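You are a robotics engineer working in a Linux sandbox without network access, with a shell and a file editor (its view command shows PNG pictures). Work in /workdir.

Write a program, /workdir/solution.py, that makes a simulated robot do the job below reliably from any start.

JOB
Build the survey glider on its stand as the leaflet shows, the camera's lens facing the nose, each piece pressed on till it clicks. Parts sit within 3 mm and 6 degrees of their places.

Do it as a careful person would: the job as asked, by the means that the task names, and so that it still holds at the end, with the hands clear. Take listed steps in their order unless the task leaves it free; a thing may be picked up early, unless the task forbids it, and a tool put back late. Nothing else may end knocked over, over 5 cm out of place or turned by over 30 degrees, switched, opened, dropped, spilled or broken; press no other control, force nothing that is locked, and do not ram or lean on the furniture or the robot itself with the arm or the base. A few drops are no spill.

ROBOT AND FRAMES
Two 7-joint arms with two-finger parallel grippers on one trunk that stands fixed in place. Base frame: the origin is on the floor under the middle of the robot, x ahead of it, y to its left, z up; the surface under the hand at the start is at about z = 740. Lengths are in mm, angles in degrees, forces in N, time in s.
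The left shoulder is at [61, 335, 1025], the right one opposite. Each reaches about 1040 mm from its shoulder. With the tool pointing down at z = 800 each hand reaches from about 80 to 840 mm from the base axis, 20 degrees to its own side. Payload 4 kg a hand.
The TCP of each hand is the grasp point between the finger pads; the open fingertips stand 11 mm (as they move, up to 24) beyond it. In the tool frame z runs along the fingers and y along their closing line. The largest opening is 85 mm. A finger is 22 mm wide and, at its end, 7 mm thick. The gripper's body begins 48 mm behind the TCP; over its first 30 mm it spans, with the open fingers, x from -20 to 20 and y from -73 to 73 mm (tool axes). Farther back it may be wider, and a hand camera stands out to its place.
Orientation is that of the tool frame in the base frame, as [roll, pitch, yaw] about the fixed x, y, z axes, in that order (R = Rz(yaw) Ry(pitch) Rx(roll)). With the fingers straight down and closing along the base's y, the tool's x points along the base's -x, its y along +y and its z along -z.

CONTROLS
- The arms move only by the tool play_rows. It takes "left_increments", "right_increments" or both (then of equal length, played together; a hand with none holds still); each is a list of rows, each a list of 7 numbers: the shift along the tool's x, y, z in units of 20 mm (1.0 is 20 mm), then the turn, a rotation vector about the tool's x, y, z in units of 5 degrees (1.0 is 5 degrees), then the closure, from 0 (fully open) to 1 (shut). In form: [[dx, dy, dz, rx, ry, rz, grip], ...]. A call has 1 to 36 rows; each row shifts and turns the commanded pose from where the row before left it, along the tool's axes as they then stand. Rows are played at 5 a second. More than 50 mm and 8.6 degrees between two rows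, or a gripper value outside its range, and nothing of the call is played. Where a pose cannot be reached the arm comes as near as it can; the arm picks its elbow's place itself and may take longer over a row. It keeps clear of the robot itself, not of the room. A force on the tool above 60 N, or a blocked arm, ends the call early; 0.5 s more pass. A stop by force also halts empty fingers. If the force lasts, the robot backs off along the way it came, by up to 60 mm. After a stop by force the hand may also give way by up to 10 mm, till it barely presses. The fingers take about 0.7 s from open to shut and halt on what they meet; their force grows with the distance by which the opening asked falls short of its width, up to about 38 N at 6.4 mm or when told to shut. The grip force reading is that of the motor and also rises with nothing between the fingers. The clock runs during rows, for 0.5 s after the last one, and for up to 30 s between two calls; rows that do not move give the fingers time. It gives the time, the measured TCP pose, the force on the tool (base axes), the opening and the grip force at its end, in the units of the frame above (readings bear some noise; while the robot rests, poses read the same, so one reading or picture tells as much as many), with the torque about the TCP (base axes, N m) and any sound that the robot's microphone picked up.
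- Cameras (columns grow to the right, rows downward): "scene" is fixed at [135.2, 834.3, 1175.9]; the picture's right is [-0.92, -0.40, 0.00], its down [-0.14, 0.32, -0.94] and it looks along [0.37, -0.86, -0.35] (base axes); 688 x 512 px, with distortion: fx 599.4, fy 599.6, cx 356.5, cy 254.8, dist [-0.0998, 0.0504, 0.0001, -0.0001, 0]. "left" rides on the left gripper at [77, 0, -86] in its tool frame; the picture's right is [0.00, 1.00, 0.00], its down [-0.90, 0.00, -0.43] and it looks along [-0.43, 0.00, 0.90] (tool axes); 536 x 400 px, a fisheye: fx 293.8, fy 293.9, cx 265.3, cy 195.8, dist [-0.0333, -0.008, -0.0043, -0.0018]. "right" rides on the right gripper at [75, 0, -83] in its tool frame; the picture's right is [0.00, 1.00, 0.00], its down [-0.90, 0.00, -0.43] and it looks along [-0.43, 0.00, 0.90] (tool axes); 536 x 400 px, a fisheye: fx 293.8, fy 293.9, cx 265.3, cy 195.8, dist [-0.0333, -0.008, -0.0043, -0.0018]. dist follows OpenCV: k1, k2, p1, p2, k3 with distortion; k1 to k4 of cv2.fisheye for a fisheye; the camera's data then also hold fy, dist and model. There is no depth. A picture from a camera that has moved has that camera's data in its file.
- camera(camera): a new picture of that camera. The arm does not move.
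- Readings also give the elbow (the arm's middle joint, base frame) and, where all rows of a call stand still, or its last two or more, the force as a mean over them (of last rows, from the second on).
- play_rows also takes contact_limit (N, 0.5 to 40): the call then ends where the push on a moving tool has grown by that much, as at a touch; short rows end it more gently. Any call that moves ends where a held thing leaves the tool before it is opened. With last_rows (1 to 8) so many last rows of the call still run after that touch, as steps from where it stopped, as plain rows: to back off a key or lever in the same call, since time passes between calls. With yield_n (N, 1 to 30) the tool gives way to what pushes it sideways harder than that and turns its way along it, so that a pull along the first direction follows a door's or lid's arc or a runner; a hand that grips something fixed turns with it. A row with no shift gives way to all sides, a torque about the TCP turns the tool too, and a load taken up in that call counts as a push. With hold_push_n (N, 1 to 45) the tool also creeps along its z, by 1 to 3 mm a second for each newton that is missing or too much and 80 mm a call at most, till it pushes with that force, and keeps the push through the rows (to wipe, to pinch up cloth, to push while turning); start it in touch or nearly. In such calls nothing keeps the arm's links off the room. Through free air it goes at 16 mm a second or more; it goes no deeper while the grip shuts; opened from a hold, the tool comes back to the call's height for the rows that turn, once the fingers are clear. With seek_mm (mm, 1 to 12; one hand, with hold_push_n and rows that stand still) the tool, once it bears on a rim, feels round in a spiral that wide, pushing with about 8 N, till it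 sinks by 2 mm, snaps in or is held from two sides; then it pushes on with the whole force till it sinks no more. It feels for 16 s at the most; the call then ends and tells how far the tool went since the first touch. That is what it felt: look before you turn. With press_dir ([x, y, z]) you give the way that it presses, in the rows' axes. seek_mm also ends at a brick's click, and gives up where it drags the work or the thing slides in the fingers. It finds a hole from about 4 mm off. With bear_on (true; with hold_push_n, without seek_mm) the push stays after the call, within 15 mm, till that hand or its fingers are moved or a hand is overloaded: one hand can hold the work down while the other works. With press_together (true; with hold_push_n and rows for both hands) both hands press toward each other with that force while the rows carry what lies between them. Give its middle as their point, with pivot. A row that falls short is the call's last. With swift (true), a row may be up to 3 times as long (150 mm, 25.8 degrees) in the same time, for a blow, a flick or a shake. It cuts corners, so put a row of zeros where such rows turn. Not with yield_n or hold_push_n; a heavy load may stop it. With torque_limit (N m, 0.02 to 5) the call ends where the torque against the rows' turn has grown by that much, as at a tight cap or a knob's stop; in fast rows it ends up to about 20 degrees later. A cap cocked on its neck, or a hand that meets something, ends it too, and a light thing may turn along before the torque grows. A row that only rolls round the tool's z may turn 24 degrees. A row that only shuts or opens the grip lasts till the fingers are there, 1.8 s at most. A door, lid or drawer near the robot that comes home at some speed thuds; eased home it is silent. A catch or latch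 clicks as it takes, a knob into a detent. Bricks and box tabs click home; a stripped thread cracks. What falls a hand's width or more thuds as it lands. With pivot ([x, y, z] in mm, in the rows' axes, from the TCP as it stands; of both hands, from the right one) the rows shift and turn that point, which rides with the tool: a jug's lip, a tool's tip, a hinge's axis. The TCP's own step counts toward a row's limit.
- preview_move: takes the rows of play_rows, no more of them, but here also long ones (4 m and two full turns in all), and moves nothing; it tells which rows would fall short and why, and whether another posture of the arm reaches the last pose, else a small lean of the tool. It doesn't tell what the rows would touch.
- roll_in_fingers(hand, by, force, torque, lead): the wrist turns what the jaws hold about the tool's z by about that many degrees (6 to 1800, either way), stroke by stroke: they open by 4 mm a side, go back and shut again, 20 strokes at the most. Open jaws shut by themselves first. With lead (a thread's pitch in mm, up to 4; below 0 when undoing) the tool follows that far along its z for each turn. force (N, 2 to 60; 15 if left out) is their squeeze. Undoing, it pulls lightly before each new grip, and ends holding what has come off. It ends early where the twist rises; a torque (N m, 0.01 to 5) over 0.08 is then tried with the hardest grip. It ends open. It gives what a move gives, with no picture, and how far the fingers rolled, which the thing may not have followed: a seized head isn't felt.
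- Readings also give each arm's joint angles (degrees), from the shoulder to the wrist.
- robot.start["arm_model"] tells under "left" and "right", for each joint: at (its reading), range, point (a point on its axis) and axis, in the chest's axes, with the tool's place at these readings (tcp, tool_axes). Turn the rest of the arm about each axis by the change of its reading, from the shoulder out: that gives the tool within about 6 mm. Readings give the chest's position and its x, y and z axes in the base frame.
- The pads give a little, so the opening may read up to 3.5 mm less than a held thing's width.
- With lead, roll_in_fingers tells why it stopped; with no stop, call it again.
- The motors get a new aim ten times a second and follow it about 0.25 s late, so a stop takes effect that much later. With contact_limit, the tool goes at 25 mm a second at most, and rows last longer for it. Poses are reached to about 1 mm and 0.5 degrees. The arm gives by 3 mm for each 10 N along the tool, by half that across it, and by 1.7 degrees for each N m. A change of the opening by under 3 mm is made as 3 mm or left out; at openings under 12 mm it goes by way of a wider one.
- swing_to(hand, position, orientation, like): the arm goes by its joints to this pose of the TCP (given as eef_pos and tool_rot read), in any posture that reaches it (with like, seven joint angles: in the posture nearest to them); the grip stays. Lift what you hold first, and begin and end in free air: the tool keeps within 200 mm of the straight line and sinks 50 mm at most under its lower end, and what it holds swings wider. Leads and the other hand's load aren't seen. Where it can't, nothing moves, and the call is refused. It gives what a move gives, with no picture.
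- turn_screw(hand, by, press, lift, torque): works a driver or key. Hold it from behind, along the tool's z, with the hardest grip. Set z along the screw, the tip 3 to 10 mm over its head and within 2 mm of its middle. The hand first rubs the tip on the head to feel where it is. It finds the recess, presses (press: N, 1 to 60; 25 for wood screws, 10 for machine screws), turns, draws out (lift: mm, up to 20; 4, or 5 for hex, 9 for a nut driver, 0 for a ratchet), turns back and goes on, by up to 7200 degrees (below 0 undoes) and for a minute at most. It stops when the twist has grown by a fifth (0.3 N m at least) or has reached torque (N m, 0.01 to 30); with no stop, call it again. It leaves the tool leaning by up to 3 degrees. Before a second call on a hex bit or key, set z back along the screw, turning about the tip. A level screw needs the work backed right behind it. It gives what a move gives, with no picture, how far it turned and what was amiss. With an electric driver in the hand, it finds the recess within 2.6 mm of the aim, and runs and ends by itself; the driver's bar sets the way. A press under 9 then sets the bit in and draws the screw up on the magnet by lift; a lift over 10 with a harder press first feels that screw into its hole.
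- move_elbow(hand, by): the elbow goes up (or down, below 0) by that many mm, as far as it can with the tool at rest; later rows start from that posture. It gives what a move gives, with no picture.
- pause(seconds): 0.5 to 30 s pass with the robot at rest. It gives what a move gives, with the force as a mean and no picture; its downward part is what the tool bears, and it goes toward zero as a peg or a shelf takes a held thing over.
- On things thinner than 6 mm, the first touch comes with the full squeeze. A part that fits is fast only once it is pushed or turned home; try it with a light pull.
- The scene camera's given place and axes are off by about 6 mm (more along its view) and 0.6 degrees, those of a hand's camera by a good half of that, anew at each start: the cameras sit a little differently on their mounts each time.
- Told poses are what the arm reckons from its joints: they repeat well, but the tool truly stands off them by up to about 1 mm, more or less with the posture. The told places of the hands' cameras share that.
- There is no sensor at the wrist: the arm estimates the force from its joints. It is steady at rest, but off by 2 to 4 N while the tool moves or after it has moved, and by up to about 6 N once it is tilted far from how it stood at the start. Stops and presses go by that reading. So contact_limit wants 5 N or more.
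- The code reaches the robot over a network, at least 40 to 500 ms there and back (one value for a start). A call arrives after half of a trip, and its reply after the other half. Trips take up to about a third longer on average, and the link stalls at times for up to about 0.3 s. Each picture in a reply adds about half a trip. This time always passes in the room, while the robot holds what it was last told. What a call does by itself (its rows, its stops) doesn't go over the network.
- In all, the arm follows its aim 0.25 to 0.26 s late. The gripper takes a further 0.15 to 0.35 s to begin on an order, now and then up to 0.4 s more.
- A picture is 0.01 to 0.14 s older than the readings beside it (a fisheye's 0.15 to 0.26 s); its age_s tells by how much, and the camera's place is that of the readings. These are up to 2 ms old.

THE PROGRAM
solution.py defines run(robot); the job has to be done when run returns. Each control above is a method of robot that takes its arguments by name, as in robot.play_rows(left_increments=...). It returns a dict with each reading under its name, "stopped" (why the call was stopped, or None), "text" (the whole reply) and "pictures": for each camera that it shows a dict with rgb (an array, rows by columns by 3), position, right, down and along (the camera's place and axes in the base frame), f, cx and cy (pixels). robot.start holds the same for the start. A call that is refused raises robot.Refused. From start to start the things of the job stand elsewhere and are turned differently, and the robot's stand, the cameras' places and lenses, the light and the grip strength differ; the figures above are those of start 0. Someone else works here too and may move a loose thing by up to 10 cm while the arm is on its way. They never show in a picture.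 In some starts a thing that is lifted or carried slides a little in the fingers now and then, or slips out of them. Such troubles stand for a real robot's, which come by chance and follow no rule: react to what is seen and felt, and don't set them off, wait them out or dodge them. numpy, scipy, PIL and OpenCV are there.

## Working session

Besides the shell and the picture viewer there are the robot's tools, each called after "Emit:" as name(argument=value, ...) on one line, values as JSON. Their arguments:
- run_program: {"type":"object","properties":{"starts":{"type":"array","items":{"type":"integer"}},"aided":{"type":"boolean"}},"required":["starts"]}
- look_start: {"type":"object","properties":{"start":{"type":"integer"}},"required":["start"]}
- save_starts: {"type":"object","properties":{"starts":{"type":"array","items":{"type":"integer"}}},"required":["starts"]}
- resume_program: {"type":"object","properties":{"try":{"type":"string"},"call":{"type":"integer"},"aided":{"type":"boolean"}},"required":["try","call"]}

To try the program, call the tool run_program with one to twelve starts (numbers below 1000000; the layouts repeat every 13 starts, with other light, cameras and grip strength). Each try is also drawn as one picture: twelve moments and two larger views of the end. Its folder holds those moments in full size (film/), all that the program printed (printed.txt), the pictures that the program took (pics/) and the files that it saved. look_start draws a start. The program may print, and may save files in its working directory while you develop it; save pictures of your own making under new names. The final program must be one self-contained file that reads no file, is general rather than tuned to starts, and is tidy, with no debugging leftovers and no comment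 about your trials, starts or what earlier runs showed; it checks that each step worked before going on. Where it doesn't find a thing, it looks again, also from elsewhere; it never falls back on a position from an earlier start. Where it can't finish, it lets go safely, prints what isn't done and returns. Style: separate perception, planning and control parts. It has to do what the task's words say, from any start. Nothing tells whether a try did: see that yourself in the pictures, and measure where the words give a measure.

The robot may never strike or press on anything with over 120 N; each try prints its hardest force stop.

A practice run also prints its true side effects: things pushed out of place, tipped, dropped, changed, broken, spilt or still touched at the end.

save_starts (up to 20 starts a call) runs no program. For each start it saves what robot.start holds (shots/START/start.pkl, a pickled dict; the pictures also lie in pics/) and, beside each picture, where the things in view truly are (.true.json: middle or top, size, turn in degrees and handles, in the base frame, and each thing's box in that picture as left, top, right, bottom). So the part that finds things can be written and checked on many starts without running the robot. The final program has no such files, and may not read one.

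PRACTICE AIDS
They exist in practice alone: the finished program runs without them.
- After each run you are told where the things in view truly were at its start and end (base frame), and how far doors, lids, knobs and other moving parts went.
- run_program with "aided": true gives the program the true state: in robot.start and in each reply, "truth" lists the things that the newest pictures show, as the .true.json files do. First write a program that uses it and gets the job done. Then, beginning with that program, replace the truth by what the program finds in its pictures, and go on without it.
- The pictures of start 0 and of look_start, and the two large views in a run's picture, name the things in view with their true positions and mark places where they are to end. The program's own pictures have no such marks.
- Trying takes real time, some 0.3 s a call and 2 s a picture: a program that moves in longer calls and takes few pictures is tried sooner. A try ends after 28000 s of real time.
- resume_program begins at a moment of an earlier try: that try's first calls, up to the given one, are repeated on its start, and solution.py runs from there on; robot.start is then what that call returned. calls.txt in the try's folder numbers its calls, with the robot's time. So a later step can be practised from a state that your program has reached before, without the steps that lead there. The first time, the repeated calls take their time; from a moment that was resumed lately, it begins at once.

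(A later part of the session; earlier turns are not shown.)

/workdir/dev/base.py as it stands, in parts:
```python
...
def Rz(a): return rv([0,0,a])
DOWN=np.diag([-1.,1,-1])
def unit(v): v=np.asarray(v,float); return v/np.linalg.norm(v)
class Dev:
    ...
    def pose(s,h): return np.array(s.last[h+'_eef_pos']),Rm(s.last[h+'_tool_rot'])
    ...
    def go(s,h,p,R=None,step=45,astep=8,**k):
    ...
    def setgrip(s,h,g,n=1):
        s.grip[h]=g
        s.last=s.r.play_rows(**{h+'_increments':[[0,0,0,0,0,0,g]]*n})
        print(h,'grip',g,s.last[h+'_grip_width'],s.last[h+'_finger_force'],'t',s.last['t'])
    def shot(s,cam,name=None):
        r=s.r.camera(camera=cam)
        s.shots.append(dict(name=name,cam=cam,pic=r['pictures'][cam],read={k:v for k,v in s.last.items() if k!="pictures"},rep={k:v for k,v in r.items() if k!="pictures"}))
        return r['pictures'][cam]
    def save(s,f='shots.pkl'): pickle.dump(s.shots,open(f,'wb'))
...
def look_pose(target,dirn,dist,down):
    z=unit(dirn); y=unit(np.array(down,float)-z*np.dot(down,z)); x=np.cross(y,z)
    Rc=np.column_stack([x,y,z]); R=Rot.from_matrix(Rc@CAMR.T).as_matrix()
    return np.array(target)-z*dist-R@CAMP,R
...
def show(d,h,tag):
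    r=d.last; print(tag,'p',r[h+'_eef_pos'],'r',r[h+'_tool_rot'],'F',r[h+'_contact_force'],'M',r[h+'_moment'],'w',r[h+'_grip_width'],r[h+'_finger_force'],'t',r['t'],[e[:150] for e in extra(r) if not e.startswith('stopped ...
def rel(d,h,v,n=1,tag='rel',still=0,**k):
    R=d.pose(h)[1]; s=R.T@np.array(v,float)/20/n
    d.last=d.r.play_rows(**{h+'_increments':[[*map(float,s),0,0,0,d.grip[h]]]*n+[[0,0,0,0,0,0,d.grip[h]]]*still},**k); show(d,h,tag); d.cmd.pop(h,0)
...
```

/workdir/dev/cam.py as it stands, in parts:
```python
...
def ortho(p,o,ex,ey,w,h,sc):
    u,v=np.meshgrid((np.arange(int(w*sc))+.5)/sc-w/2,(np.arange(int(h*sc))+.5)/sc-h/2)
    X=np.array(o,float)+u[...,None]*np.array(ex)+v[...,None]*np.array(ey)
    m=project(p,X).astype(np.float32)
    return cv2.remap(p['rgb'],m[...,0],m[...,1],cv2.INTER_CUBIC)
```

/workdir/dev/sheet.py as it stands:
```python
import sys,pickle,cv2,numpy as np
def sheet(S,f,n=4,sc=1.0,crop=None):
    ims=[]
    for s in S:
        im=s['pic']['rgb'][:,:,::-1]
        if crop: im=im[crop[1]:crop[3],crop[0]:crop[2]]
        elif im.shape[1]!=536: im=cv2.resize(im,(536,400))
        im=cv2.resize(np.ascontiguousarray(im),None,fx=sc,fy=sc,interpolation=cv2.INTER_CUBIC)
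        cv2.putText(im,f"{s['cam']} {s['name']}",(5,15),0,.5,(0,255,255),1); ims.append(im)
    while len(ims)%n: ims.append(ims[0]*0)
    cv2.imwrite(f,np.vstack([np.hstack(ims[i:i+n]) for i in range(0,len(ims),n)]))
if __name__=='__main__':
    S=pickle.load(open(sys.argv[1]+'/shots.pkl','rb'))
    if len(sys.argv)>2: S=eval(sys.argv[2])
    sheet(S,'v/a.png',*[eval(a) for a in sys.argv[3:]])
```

```bash
cd /workdir; grep -v '^up' runs/006_start18/printed.txt | head -21 | cut -c1-150; python3 dev/sheet.py runs/006_start18 "S[2:]" 4 1.4 "(100,60,440,360)"
```

```text
left grip 0.55 38.0 0.1 t 3.7
left grip 1 18.4 33.6 t 9.1
hover p [457.9, -60.6, 847.6] r [-179.9, 0.1, 179.9] F [-0.2, -0.2, -0.9] M [-0.14, -0.19, 0.26] w 18.4 33.4 t 12.5 [] 
touch p [457.5, -60.4, 838.8] r [180.0, 0.0, 180.0] F [-0.2, -0.2, -1.1] M [-0.01, -0.17, 0.15] w 18.4 33.6 t 14.9 [] stopped in row 8 (left hand): th
hold p [457.3, -60.5, 824.9] r [-179.9, 0.2, 180.0] F [-7.7, 8.8, 30.7] M [0.07, 0.44, 0.26] w 18.4 34.2 t 17.7 ['heard: snap'] 
left grip 0.55 38.8 0.0 t 19.7
right grip 0.55 38.0 0.1 t 27.6
at p [337.9, -361.2, 812.2] r [-179.9, 0.0, 179.9] F [-0.8, -1.0, 1.7] M [0.13, -0.33, 0.12] w 38.0 0.1 t 31.3 [] 
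right grip 1 12.0 34.2 t 32.9
-- 0,0,0 p [418.3, -60.9, 887.3] r [-179.9, 0.1, 179.9] F [0.4, -2.2, 0.2] M [0.34, 0.01, 0.21] w 12.0 33.6 t 39.0 [] 
touch p [418.4, -60.2, 874.2] r [-179.9, 0.1, 179.9] F [-0.2, -1.2, 1.9] M [0.14, 0.07, 0.11] w 12.0 33.3 t 43.1 [] stopped in row 12 (right hand): th
-- 1,0,0 p [418.7, -60.2, 888.1] r [-179.9, 0.1, 179.9] F [-0.5, -0.4, 0.5] M [0.06, -0.1, 0.19] w 12.0 34.4 t 47.1 [] 
touch p [418.8, -60.0, 879.2] r [-179.9, 0.1, 179.9] F [-1.0, -1.5, -0.1] M [0.31, -0.13, 0.21] w 12.0 34.0 t 49.8 [] stopped in row 9 (right hand): t
-- -1,0,0 p [417.0, -60.1, 888.5] r [179.7, -0.1, 179.9] F [0.5, -0.8, 1.1] M [0.15, 0.13, 0.22] w 12.0 34.4 t 53.8 [] 
touch p [417.6, -60.3, 879.4] r [179.8, 0.0, -180.0] F [1.0, -2.3, -0.2] M [0.1, 0.01, 0.21] w 12.0 33.6 t 56.5 [] stopped in row 9 (right hand): the 
-- 2,0,0 p [420.3, -59.3, 888.3] r [-179.9, 0.1, 179.9] F [-1.1, -1.7, -0.9] M [0.21, -0.16, 0.14] w 12.0 33.6 t 60.5 [] 
touch p [420.0, -59.7, 881.0] r [-179.9, 0.1, 179.9] F [-0.8, -0.5, 0.0] M [-0.15, -0.08, -0.06] w 12.0 34.2 t 62.8 [] stopped in row 7 (right hand): 
-- -2,0,0 p [416.2, -60.4, 887.6] r [-179.9, 0.0, 179.9] F [0.0, -0.6, 0.6] M [-0.01, 0.08, 0.12] w 12.0 33.6 t 66.8 [] 
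touch p [417.0, -60.3, 872.6] r [179.9, 0.2, 179.8] F [1.8, -0.8, -2.3] M [0.1, -0.03, 0.38] w 12.0 33.7 t 70.2 [] stopped in row 13 (right hand): the
-- 3,0,0 p [421.5, -59.0, 887.4] r [180.0, -0.2, -179.7] F [-1.3, -0.8, 1.2] M [0.19, -0.36, 0.19] w 12.0 34.1 t 74.2 [] 
touch p [421.6, -59.0, 881.6] r [180.0, -0.2, -179.7] F [0.3, -2.3, 0.9] M [0.36, -0.03, 0.42] w 12.0 33.6 t 76.5 [] stopped in row 7 (right hand): th
```

View /workdir/v/a.png

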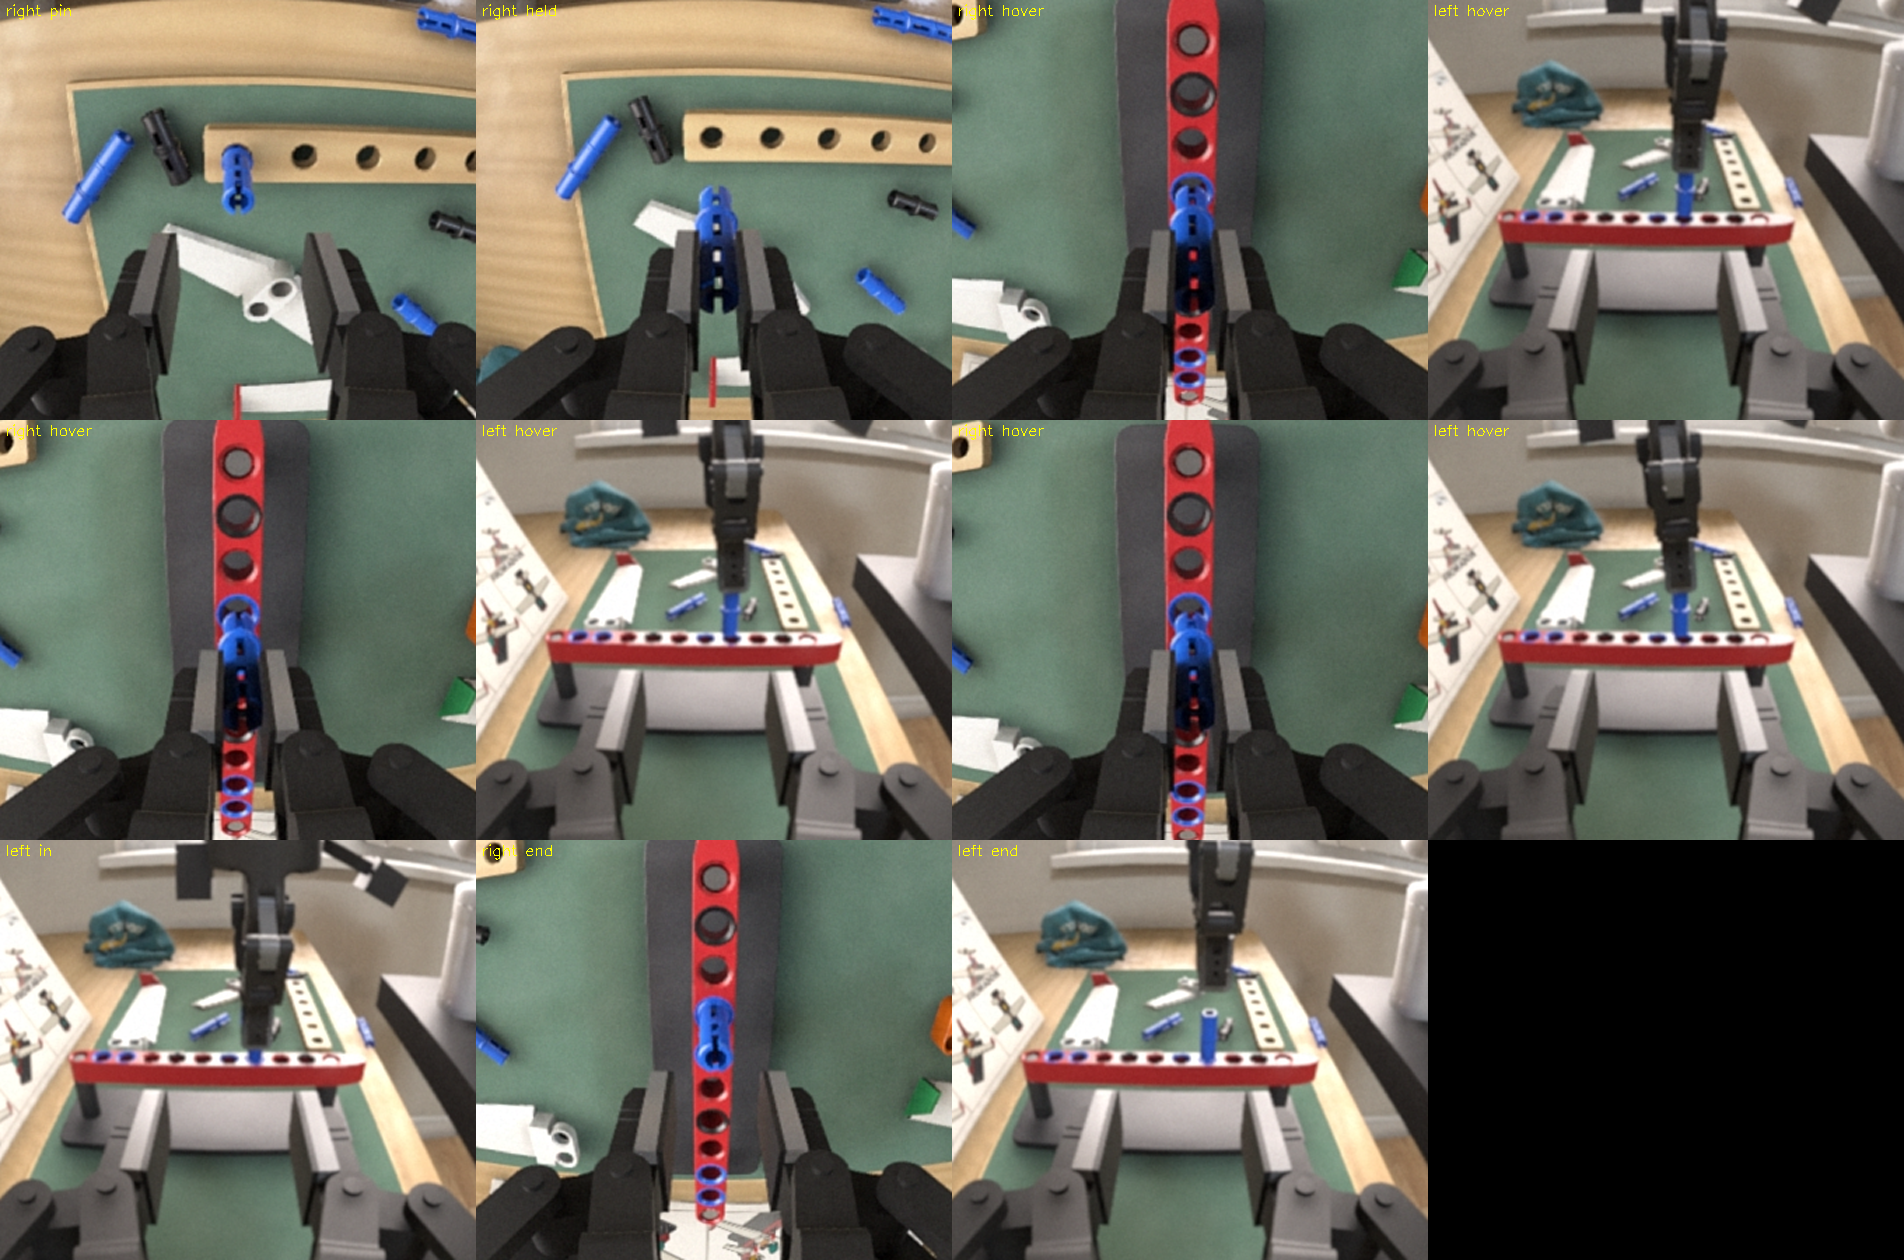

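```bash
cd /workdir; cat dev/base.py > solution.py; cat >> solution.py <<'E'
def frame(x,z):
    z=unit(z); x=unit(np.array(x,float)-z*np.dot(x,z)); return np.column_stack([x,np.cross(z,x),z])
def run(robot):
    d=Dev(robot); h='left'
    for rows in ([[0,0,5,0,0,0,0]],[[0,0,5,0,0,0,0],[-30,0,0,0,0,0,0],[30,0,0,0,0,0,0]],[[0,0,5,0,0,30,0],[0,0,0,0,0,30,0]],[[0,0,5,0,0,-30,0],[0,0,0,0,0,-30,0]],[[0,-15,0,0,0,0,0]]):
        t0=time.time(); r=robot.preview_move(left_increments=rows); print(r,time.time()-t0)
    d.setgrip(h,.55)
    d.go(h,[500,132,850],DOWN); d.go(h,[500,132,775],DOWN); d.setgrip(h,1)
    d.go(h,[500,132,850],DOWN); d.go(h,[508,40,846],DOWN); show(d,h,'hover')
    rel(d,h,[0,0,0],10,'hold',hold_push_n=30)
    rel(d,h,[0,0,0],5,'hold',hold_push_n=30)
    d.setgrip(h,.55); rel(d,h,[0,0,120],3,'up')
    a='right'; d.setgrip(a,.65)
    ax=np.array([.81,.59,0]); g=np.array([451,-174,0])+23*ax
    R=frame(-ax,[0,0,-1]); d.go(a,g+[0,0,830],R); d.shot(a,'pre'); d.go(a,g+[0,0,774.5],R); d.setgrip(a,1); d.shot(a,'grip'); d.go(a,g+[0,0,850],R)
    c=np.array([450,-170,860.]); zb=unit([0,-1,-1]); za=unit([0,1,-1])
    RA=frame(-zb,za); d.go(a,c-za*18.5,RA); show(d,a,'A'); d.shot(a,'A')
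    RB=frame([-1,0,0],zb); top=c-zb*53; pb=top+zb*(28-24)
    d.setgrip(h,.65); d.go(h,pb-zb*50,RB); show(d,h,'B pre'); d.shot(h,'Bpre'); d.shot(a,'Bpre'); d.shot('scene')
    d.go(h,pb,RB); show(d,h,'B at'); d.shot(h,'Bat'); d.shot(a,'Bat'); d.setgrip(h,1); show(d,h,'B shut'); show(d,a,'A');  d.setgrip(a,.65); show(d,h,'B alone')
    d.go(a,c-za*80,RA); d.shot(h,'has'); d.shot(a,'has'); d.go(a,[450,-300,920],DOWN)
    d.go(h,[468,-60,930],DOWN); d.go(h,[468,40,930],DOWN); d.go(h,[468,40,818.4+56+4],DOWN); d.shot(h,'hover')
    rel(d,h,[0,0,0],5,'seek',hold_push_n=30,seek_mm=4)
    d.setgrip(h,.7); rel(d,h,[0,0,60],2,'up'); d.shot(h,'end')
    d.save()
E
```

```text
(no output)
```

Emit:
run_program(starts=[13])

```text
start 13: the program ran to its end; ended at 56 s after 46 calls; force stops 0; side effects: none; picture: runs/007_start13/film.png
truly, at the start (base frame, mm): glider stand middle [508.0, 40.0, 783.0], turned -90.0 degrees; fuselage beam middle [490.0, 132.0, 759.0], turned -90.0 degrees; long jumbo pin middle [388.0, -65.0, 756.0], turned 111.0 degrees; long jumbo pin middle [404.0, -333.0, 756.0], turned 160.0 degrees; long jumbo pin middle [451.0, -174.0, 756.0], turned -54.0 degrees; long jumbo pin middle [354.0, -324.0, 755.0], turned 128.0 degrees; short jumbo pin middle [514.0, -150.0, 756.0], turned 44.0 degrees; short jumbo pin middle [422.0, -133.0, 756.0], turned -54.0 degrees; green-tipped wing middle [641.0, 349.0, 762.0], turned -167.0 degrees; red-tipped wing middle [598.0, -160.0, 762.0], turned -92.0 degrees; wing clamp middle [427.0, 317.0, 759.0], turned -159.0 degrees; tailplane middle [488.0, -276.0, 759.0], turned 54.0 degrees; tail fin middle [487.0, 317.0, 756.0], turned 61.0 degrees; canopy middle [549.0, 250.0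, 760.0], turned -163.0 degrees; camera pod middle [468.0, 214.0, 764.0], turned 140.0 degrees; glider board middle [500.0, 40.0, 750.0], turned -90.0 degrees
truly, at the end (base frame, mm): glider stand middle [508.0, 40.0, 783.0], turned -90.0 degrees; fuselage beam middle [498.0, 40.0, 809.0], turned -90.0 degrees; long jumbo pin middle [388.0, -65.0, 756.0], turned 111.0 degrees; long jumbo pin middle [404.0, -334.0, 756.0], turned 160.0 degrees; long jumbo pin middle [468.0, 40.0, 828.0], turned -101.0 degrees; long jumbo pin middle [354.0, -324.0, 755.0], turned 128.0 degrees; short jumbo pin middle [514.0, -150.0, 756.0], turned 44.0 degrees; short jumbo pin middle [422.0, -133.0, 756.0], turned -54.0 degrees; green-tipped wing middle [641.0, 349.0, 762.0], turned -167.0 degrees; red-tipped wing middle [598.0, -160.0, 762.0], turned -92.0 degrees; wing clamp middle [427.0, 317.0, 759.0], turned -159.0 degrees; tailplane middle [488.0, -276.0, 759.0], turned 54.0 degrees; tail fin middle [487.0, 317.0, 756.0], turned 61.0 degrees; canopy middle [549.0, 250.0, 760.0], turned -163.0 degrees; camera pod middle [468.0, 214.0, 764.0], turned 140.0 degrees; glider board middle [500.0, 40.0, 750.0], turned -90.0 degrees
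ictures': {}} 0.9718620777130127
{'stopped': None, 'text': 'left hand would fall short: row 1, 2 (row 1: joint 6, 7 at its end (1 is at the shoulder); short by 51.0 mm and 78.0 degrees; another posture of the arm reaches the last pose)', 'left hand would fall short': 'row 1, 2 (row 1: joint 6, 7 at its end (1 is at the shoulder); short by 51.0 mm and 78.0 degrees; another posture of the arm reaches the last pose)', 'pictures': {}} 0.9833235740661621
{'stopped': None, 'text': 'every row is in reach', 'every row is in reach': '', 'pictures': {}} 0.36944079399108887
{'stopped': None, 'text': 'every row is in reach', 'every row is in reach': '', 'pictures': {}} 0.2337336540222168
left grip 0.55 38.1 0.1 t 1.9
left grip 1 18.3 39.3 t 6.7
hover p [508.1, 39.4, 846.2] r [-180.0, -0.1, 179.9] F [0.7, -0.7, -0.9] M [-0.03, 0.35, 0.0] w 18.3 39.1 t 9.8 [] 
hold p [507.9, 40.1, 825.4] r [179.9, 0.1, 179.9] F [-7.1, 8.3, 30.8] M [-0.04, 0.43, 0.15] w 18.3 38.8 t 12.4 ['heard: snap'] 
hold p [507.9, 40.1, 825.4] r [179.9, 0.1, 179.9] F [-6.7, 7.9, 28.9] M [-0.03, 0.4, 0.14] w 18.3 38.3 t 14.0 [] 
left grip 0.55 38.7 0.0 t 15.8
up p [507.8, 39.5, 928.3] r [-180.0, 0.0, 179.9] F [0.9, 0.8, 0.6] M [-0.25, 0.13, 0.04] w 38.7 0.1 t 17.2 [] 
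right grip 0.65 29.1 0.0 t 18.8
right grip 1 11.7 39.1 t 23.8
A p [449.9, -182.5, 872.4] r [179.9, -44.7, 90.1] F [3.7, 2.1, -1.8] M [-0.12, 0.49, 0.23] w 11.7 38.6 t 29.8 [] 
left grip 0.65 29.7 0.0 t 31.2
B pre p [450.8, -99.9, 930.6] r [-135.0, 0.3, -179.8] F [2.0, 1.2, -1.8] M [-0.3, 0.42, -0.17] w 29.7 0.1 t 33.4 [] 
B at p [450.4, -135.3, 895.2] r [-135.0, 0.2, -179.8] F [2.1, 3.1, -2.4] M [-0.65, 0.36, 0.05] w 29.7 0.0 t 35.3 [] 
left grip 1 11.7 39.0 t 37.1
B shut p [450.5, -135.1, 895.3] r [-134.9, 0.2, -179.8] F [2.5, 4.6, -2.6] M [-0.81, 0.31, -0.07] w 11.7 39.0 t 37.1 [] 
A p [450.0, -182.8, 872.6] r [179.9, -44.9, 90.1] F [3.1, 1.7, -1.2] M [-0.15, 0.45, 0.19] w 11.7 38.7 t 37.1 [] 
right grip 0.65 29.1 0.1 t 38.3
B alone p [450.5, -135.2, 895.4] r [-135.0, 0.3, -179.8] F [2.2, 3.9, -2.5] M [-0.75, 0.28, -0.06] w 11.7 38.9 t 38.3 [] 
seek p [469.1, 39.9, 852.7] r [179.4, -0.1, -180.0] F [0.5, -0.1, -0.2] M [-0.12, -0.21, 0.0] w 11.7 38.6 t 53.3 ['the left tool went since the first touch: [0.1, -0.5, -12.6]', 'heard: snap'] stopped in row 5 (left hand): it sank and bears again, or is
left grip 0.7 25.5 0.0 t 54.5
up p [469.5, 40.1, 912.9] r [179.4, -0.1, -180.0] F [0.2, 0.8, 0.5] M [-0.27, -0.13, -0.11] w 25.5 0.1 t 55.5 []
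```

```bash
cd /workdir; head -2 runs/007_start13/printed.txt | cut -c1-300; python3 dev/sheet.py runs/007_start13 "S" 4 0.95
```

```text
{'stopped': None, 'text': 'every row is in reach', 'every row is in reach': '', 'pictures': {}} 0.22823047637939453
{'stopped': None, 'text': 'left hand would fall short: row 2, 3 (row 2: joint 4 at its end (1 is at the shoulder); short by 355.0 mm and 0.0 degrees; another posture of the arm reaches the last pose)', 'left hand would fall short': 'row 2, 3 (row 2: joint 4 at its end (1 is at the shoulder); short b
```

View /workdir/v/a.png

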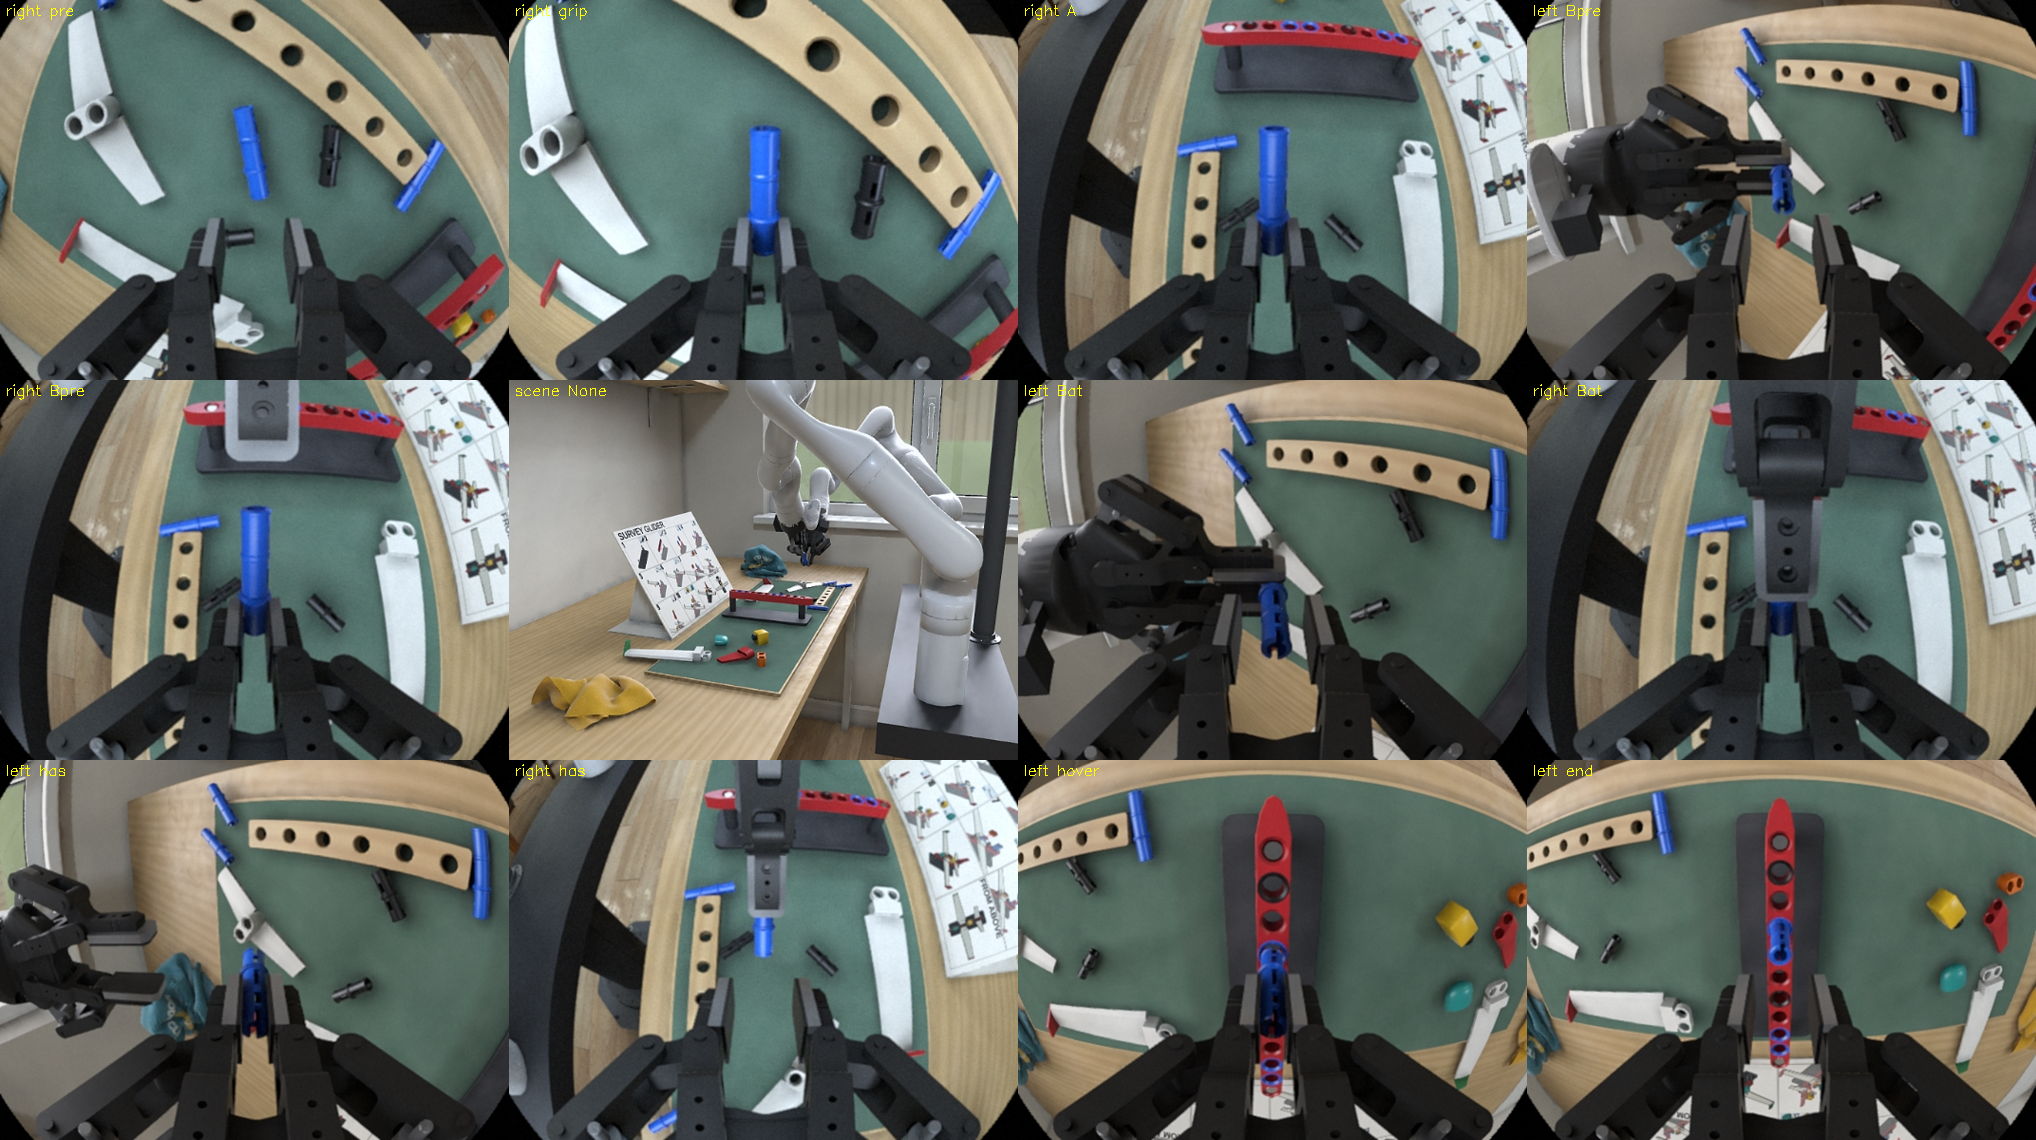

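```bash
cd /workdir; cat dev/base.py > solution.py; cat >> solution.py <<'E'
def run(robot):
    d=Dev(robot)
    T={t['name']:np.array(t['centre']) for t in robot.start['truth'] if 'centre' in t}
    TT={t['name']:t for t in robot.start['truth']}
    def view(h,name,t,dist,el,az):
        dirn=Rz(az)@np.array([np.cos(np.radians(el)),0,-np.sin(np.radians(el))])
        Rc_down=Rz(az)@np.array([np.sin(np.radians(el)),0,np.cos(np.radians(el))])
        p,R=look_pose(t,dirn,dist,Rc_down)
        if p[2]<815: p[2]=815
        q,Q=d.pose(h); d.go(h,[q[0],q[1],max(q[2],900)],Q); d.go(h,[p[0],p[1],max(900,p[2])],R); d.go(h,p,R); d.shot(h,name)
    def hub(n):
        y=np.radians(TT[n]['yaw']); s=1 if n[0]=='g' else -1
        return T[n]+s*np.array([np.cos(y),np.sin(y),0])*75
    d.go('right',[350,-450,1000],DOWN)
    for n,t in [('canopy',T['canopy']),('fin',T['tail fin']),('pod',T['camera pod']),('green',hub('green-tipped wing')),('greenmid',T['green-tipped wing'])]:
        for el,az in((70,0),(28,0),(28,-50),(28,-100)): view('left',n,t,165 if n!='greenmid' else 200,el,az)
    view('left','stand',T['glider stand'],230,20,-90); view('left','stand',T['glider stand'],260,65,-90)
    d.go('left',[350,450,1000],DOWN)
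    for n,t in [('tail',T['tailplane']),('red',hub('red-tipped wing')),('redmid',T['red-tipped wing'])]:
        for el,az in((70,0),(28,0),(28,50),(28,100)): view('right',n,t,165 if n!='redmid' else 200,el,az)
    d.save()
E
```

```text
(no output)
```

Emit:
run_program(starts=[20,15], aided=true)

```text
start 20: the program ran to its end; ended at 229 s after 138 calls; force stops 0; side effects: none; picture: runs/008_start20/film.png
truly, at the start (base frame, mm): glider stand middle [374.0, -30.0, 783.0], turned 89.0 degrees; fuselage beam middle [429.0, 55.0, 759.0], turned 83.0 degrees; long jumbo pin middle [279.0, -119.0, 756.0], turned 91.0 degrees; long jumbo pin middle [364.0, -266.0, 756.0], turned 169.0 degrees; long jumbo pin middle [360.0, -378.0, 756.0], turned -131.0 degrees; long jumbo pin middle [260.0, -257.0, 756.0], turned -177.0 degrees; short jumbo pin middle [328.0, -332.0, 756.0], turned 84.0 degrees; short jumbo pin middle [451.0, -384.0, 756.0], turned 172.0 degrees; green-tipped wing middle [493.0, 196.0, 762.0], turned -88.0 degrees; red-tipped wing middle [456.0, -226.0, 762.0], turned -115.0 degrees; wing clamp middle [289.0, 280.0, 759.0], turned -92.0 degrees; tailplane middle [294.0, -432.0, 759.0], turned -6.0 degrees; tail fin middle [404.0, 218.0, 756.0], turned -69.0 degrees; canopy middle [310.0, 120.0, 764.0], turned -78.0 degrees; camera pod middle [373.0, 167.0, 764.0], turned 30.0 degrees; glider board middle [400.0, -60.0, 750.0], turned -90.0 degrees
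truly, at the end (base frame, mm): glider stand middle [374.0, -30.0, 783.0], turned 89.0 degrees; fuselage beam middle [429.0, 55.0, 759.0], turned 83.0 degrees; long jumbo pin middle [279.0, -119.0, 756.0], turned 91.0 degrees; long jumbo pin middle [405.0, -164.0, 756.0], turned -25.0 degrees; long jumbo pin middle [360.0, -378.0, 756.0], turned -131.0 degrees; long jumbo pin middle [260.0, -257.0, 756.0], turned -177.0 degrees; short jumbo pin middle [328.0, -332.0, 756.0], turned 84.0 degrees; short jumbo pin middle [451.0, -384.0, 756.0], turned 172.0 degrees; green-tipped wing middle [493.0, 196.0, 762.0], turned -88.0 degrees; red-tipped wing middle [456.0, -226.0, 762.0], turned -115.0 degrees; wing clamp middle [289.0, 280.0, 759.0], turned -92.0 degrees; tailplane middle [294.0, -432.0, 759.0], turned -6.0 degrees; tail fin middle [404.0, 218.0, 756.0], turned -69.0 degrees; canopy middle [310.0, 120.0, 764.0], turned -78.0 degrees; camera pod middle [373.0, 167.0, 764.0], turned 30.0 degrees; teal t-shirt middle [593.0, -560.0, 772.0], its own corners (two of the hem, then the upper outer ends) [[514.0, -565.0, 741.0], [586.0, -556.0, 741.0], [643.0, -659.0, 741.0], [538.0, -484.0, 741.0]], the middle of its top edge [677.0, -583.0, 745.0], 21% lying open
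 13.8] F [-0.1, 2.6, -2.7] w 85.1 t 181.4
[] right go [ 479.  -203.4  900. ] err [ 16.3 -60.1  -6.8] [13.2 19.  13.8] F [0.8, -0.4, -3.2] w 85.1 t 183.6
[] right go [ 453.6 -158.   900. ] err [ 10.3 -69.7  12.7] [13.1 19.2 13.7] F [2.2, 2.1, -2.4] w 85.1 t 186.5
[] right go [ 453.6 -158.   816.3] err [-18.9 -54.5  19.4] [13.2 19.2 13.7] F [2.8, 1.3, -2.7] w 85.1 t 187.9
[] right go [ 434.7 -212.5  900. ] err [ 22.4 -71.2   4.1] [12.9 19.1 13.7] F [2.8, 1.2, -5.1] w 85.1 t 190.2
[] right go [ 465.8 -184.1  900. ] err [ 14.1 -64.7   2.4] [13.2 19.1 13.4] F [3.1, 0.7, -5.3] w 85.1 t 192.5
[] right go [ 465.8 -184.1  816.3] err [-15.4 -49.    9. ] [13.2 19.2 13.4] F [2.2, 3.0, -3.9] w 85.1 t 193.9
[] right go [ 450.4 -233.1  900. ] err [ 24.1 -66.   -6.1] [13.2 19.1 13.7] F [2.2, 1.2, -5.7] w 85.1 t 196.2
[] right go [ 493.6 -191.6  900. ] err [ 13.4 -56.4  -8.4] [13.1 19.3 13.7] F [2.0, 3.2, -6.0] w 85.1 t 198.5
[] right go [ 493.6 -191.6  816.3] err [-16.4 -41.2  -1.4] [13.1 19.3 13.7] F [1.5, 1.1, -4.2] w 85.1 t 200.0
['right hand out of reach, approached as far as the arm can: row 4 (row 4: joint 6 at its end (1 is at the shoulder); short by 21.0 mm and 6.0 degrees)'] right go [ 477.2 -232.8  900. ] err [ 17.8 -46.8 -29.1] [10.2 14.9 10.6] F [2.8, 2.1, -4.1] w 85.1 t 201.7
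[] right go [ 455. -226.  900.] err [ 17.6 -50.9 -22.8] [10.4 14.8 10.7] F [-0.1, -0.2, -2.7] w 85.1 t 205.8
[] right go [ 455. -226.  858.] err [  6.9 -44.6 -20.7] [10.4 14.9 10.8] F [-0.2, 0.6, -1.8] w 85.1 t 207.1
[] right go [ 461.9 -270.6  900. ] err [ 24.1 -48.1 -33.8] [10.2 14.9 10.6] F [1.3, -0.6, -4.0] w 85.1 t 209.0
[] right go [ 391. -226.  900.] err [ 20.9 -64.5  -7.8] [10.4 14.8 10.6] F [2.4, 1.3, -3.1] w 85.1 t 211.7
[] right go [ 391.  -226.   832.7] err [  4.4 -54.2  -3.8] [10.2 15.2 10.5] F [0.6, 2.4, -3.1] w 85.1 t 215.9
[] right go [ 395.4 -280.2  900. ] err [ 29.5 -61.7 -19.2] [10.4 14.9 10.6] F [-0.7, 2.4, -2.9] w 85.1 t 219.1
[] right go [ 414.2 -275.8  900. ] err [ 27.7 -57.9 -22.9] [10.1 14.8 10.2] F [3.3, 3.0, -1.5] w 85.1 t 221.4
[] right go [ 414.2 -275.8  832.7] err [  9.9 -47.  -19.9] [10.  14.8 10.7] F [3.0, 2.7, -3.9] w 85.1 t 222.8
[] right go [ 424.1 -322.8  900. ] err [ 34.1 -54.3 -34.8] [10.1 14.7 10.5] F [1.3, 2.0, -4.0] w 85.1 t 224.9
[] right go [ 467.3 -290.   900. ] err [ 27.2 -47.5 -38.5] [10.3 14.9 10.7] F [2.8, 2.6, -4.7] w 85.1 t 227.4
[] right go [ 467.3 -290.   832.7] err [  9.1 -36.6 -36. ] [10.3 14.9 10.6] F [0.3, 2.5, -4.3] w 85.1 t 228.9

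start 15: the program ran to its end; ended at 211 s after 138 calls; force stops 0; side effects: none; picture: runs/008_start15/film.png
truly, at the start (base frame, mm): glider stand middle [658.0, -10.0, 783.0], turned -90.0 degrees; fuselage beam middle [679.0, 64.0, 759.0], turned 89.0 degrees; long jumbo pin middle [528.0, 143.0, 756.0], turned -63.0 degrees; long jumbo pin middle [612.0, -193.0, 756.0], turned 60.0 degrees; long jumbo pin middle [522.0, -362.0, 756.0], turned 11.0 degrees; long jumbo pin middle [649.0, -368.0, 756.0], turned -60.0 degrees; short jumbo pin middle [639.0, -311.0, 756.0], turned -76.0 degrees; short jumbo pin middle [585.0, -298.0, 756.0], turned 65.0 degrees; green-tipped wing middle [743.0, 246.0, 762.0], turned -88.0 degrees; red-tipped wing middle [748.0, -210.0, 762.0], turned -92.0 degrees; wing clamp middle [571.0, 228.0, 759.0], turned -114.0 degrees; tailplane middle [670.0, -215.0, 759.0], turned -87.0 degrees; tail fin middle [579.0, 303.0, 756.0], turned 167.0 degrees; canopy middle [611.0, 163.0, 760.0], turned -51.0 degrees; camera pod middle [660.0, 251.0, 764.0], turned 54.0 degrees; glider board middle [650.0, -10.0, 750.0], turned -90.0 degrees
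truly, at the end (base frame, mm): glider stand middle [658.0, -10.0, 783.0], turned -90.0 degrees; fuselage beam middle [679.0, 64.0, 759.0], turned 89.0 degrees; long jumbo pin middle [528.0, 143.0, 756.0], turned -63.0 degrees; long jumbo pin middle [612.0, -193.0, 756.0], turned 60.0 degrees; long jumbo pin middle [522.0, -362.0, 756.0], turned 11.0 degrees; long jumbo pin middle [649.0, -368.0, 756.0], turned -60.0 degrees; short jumbo pin middle [639.0, -311.0, 756.0], turned -76.0 degrees; short jumbo pin middle [585.0, -298.0, 756.0], turned 65.0 degrees; green-tipped wing middle [743.0, 246.0, 762.0], turned -88.0 degrees; red-tipped wing middle [748.0, -210.0, 762.0], turned -92.0 degrees; wing clamp middle [571.0, 228.0, 759.0], turned -114.0 degrees; tailplane middle [670.0, -215.0, 759.0], turned -87.0 degrees; tail fin middle [579.0, 303.0, 756.0], turned 167.0 degrees; canopy middle [611.0, 163.0, 760.0], turned -51.0 degrees; camera pod middle [660.0, 251.0, 764.0], turned 54.0 degrees; teal t-shirt middle [843.0, -510.0, 772.0], its own corners (two of the hem, then the upper outer ends) [[764.0, -515.0, 741.0], [836.0, -506.0, 741.0], [893.0, -609.0, 741.0], [788.0, -434.0, 741.0]], the middle of its top edge [927.0, -533.0, 745.0], 21% lying open
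, -0.1] w 85.1 t 159.2
[] right go [ 761.6 -135.   825.1] err [  16.2 -100.4    0.2] [  0.1  -5.4 -44.7] F [0.3, 0.8, -0.8] w 85.1 t 160.6
[] right go [ 777.8 -235.4  900. ] err [-64.9 -80.4  -2.1] [  0.2  -5.3 -44.5] F [0.7, 1.3, -0.6] w 85.1 t 163.1
[] right go [ 716.6 -135.   900. ] err [ 22.9 -66.   -3.5] [  0.2  -5.5 -44.3] F [0.5, 1.0, -0.7] w 85.1 t 165.7
[] right go [ 716.6 -135.   816.3] err [ 30.1 -68.9  -3.4] [  0.2  -5.5 -44.4] F [1.0, 1.2, 0.1] w 85.1 t 167.1
[] right go [ 746.7 -203.9  900. ] err [-34.1 -67.2  -4. ] [  0.1  -5.4 -44.4] F [1.2, 0.7, 0.6] w 85.1 t 169.5
[] right go [ 728.7 -161.1  900. ] err [  1.1 -67.2  -3.3] [  0.3  -5.2 -44.6] F [0.9, 1.1, -0.3] w 85.1 t 172.9
[] right go [ 728.7 -161.1  816.3] err [  8.4 -70.4  -3.8] [  0.3  -5.2 -44.6] F [0.2, 1.6, -2.0] w 85.1 t 174.3
[] right go [ 737.1 -231.5  900. ] err [-50.5 -53.1  -5.6] [  0.4  -5.2 -44.7] F [1.4, 1.0, -0.6] w 85.1 t 176.7
[] right go [ 756.5 -168.6  900. ] err [-12.2 -84.6  -2.5] [  0.3  -5.4 -44.4] F [-0.8, 1.6, -2.5] w 85.1 t 181.9
[] right go [ 756.5 -168.6  816.3] err [ -4.9 -87.1  -1.7] [  0.3  -5.4 -44.4] F [0.5, 1.1, -2.1] w 85.1 t 183.3
[] right go [ 751.6 -255.7  900. ] err [-71.7 -56.1  -5.6] [  0.3  -5.4 -44.7] F [1.2, 1.2, -0.8] w 85.1 t 185.8
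[] right go [ 747. -210.  900.] err [-37.8 -65.8  -4.7] [  0.4  -5.4 -44.4] F [0.6, 0.3, -0.5] w 85.1 t 189.0
[] right go [ 747. -210.  858.] err [-34.2 -67.5  -4.9] [  0.4  -5.4 -44.4] F [0.3, 0.7, -0.8] w 85.1 t 190.2
[] right go [ 712.8 -277.5  900. ] err [-75.6 -22.9  -9.5] [  0.2  -5.5 -44.7] F [0.4, 1.3, -0.3] w 85.1 t 192.6
[] right go [ 683. -210.  900.] err [-19.  -20.4  -9.6] [  0.5  -5.2 -44.7] F [1.0, 1.3, 0.7] w 85.1 t 195.2
[] right go [ 683.  -210.   832.7] err [-13.7 -23.   -9.6] [  0.3  -5.4 -44.7] F [1.6, 1.8, 0.3] w 85.1 t 196.6
[] right go [ 669.3 -233.   900. ] err [-31.7  -4.7 -12. ] [  0.6  -5.3 -44.5] F [0.2, 0.5, 0.3] w 85.1 t 199.0
[] right go [ 706.2 -259.8  900. ] err [-61.2 -23.  -10.2] [  0.4  -5.3 -44.6] F [0.3, 2.2, -1.7] w 85.1 t 202.4
[] right go [ 706.2 -259.8  832.7] err [-55.3 -24.7  -9.4] [  0.5  -5.4 -44.7] F [0.2, 0.4, -1.3] w 85.1 t 203.8
[] right go [ 650.9 -284.5  900. ] err [-62.5  23.1 -15.9] [  0.6  -5.4 -44.6] F [1.2, 1.1, -0.2] w 85.1 t 206.2
[] right go [ 759.3 -274.   900. ] err [-86.5 -55.9  -6.2] [  0.2  -5.4 -44.7] F [-0.3, 0.4, -2.2] w 85.1 t 209.6
[] right go [ 759.3 -274.   832.7] err [-80.8 -58.7  -5.5] [  0.3  -5.5 -44.6] F [0.4, 1.6, -1.5] w 85.1 t 211.0
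```

```bash
cd /workdir; cat > dev/crops.py <<'E'
import sys; sys.path.insert(0,'dev')
from cam import *
import pickle
def crop(s,t,size,px=330):
    p=s['pic']; z=np.array(t,float)-p['position']; z/=np.linalg.norm(z); ex=np.cross(z,[0,0,1.]); ex/=np.linalg.norm(ex); ey=np.cross(z,ex)
    return ortho(p,t,ex,ey,size,size,px/size)[:px,:px,::-1]
if __name__=='__main__':
    A=pickle.load(open('runs/008_start20/shots.pkl','rb'));B=pickle.load(open('runs/008_start15/shots.pkl','rb'))
    rows=[]
    for n,ta,tb,sz in [('canopy',[310,120,764],[611,163,760],64),('fin',[404,218,756],[579,303,756],96),('pod',[373,167,764],[660,251,764],64),('green',[494,121,760],[744,171,760],90),('red',[488,-158,760],[750,-135,760],90),('tail',[294,-432,759],[670,-215,759],160)]:
        rows.append(np.hstack([crop(s,ta,sz,250) for s in A if s['name']==n]+[crop(s,tb,sz,250) for s in B if s['name']==n]))
    cv2.imwrite('v/a.png',np.vstack(rows))
E
python3 dev/crops.py
```

```text
(no output)
```

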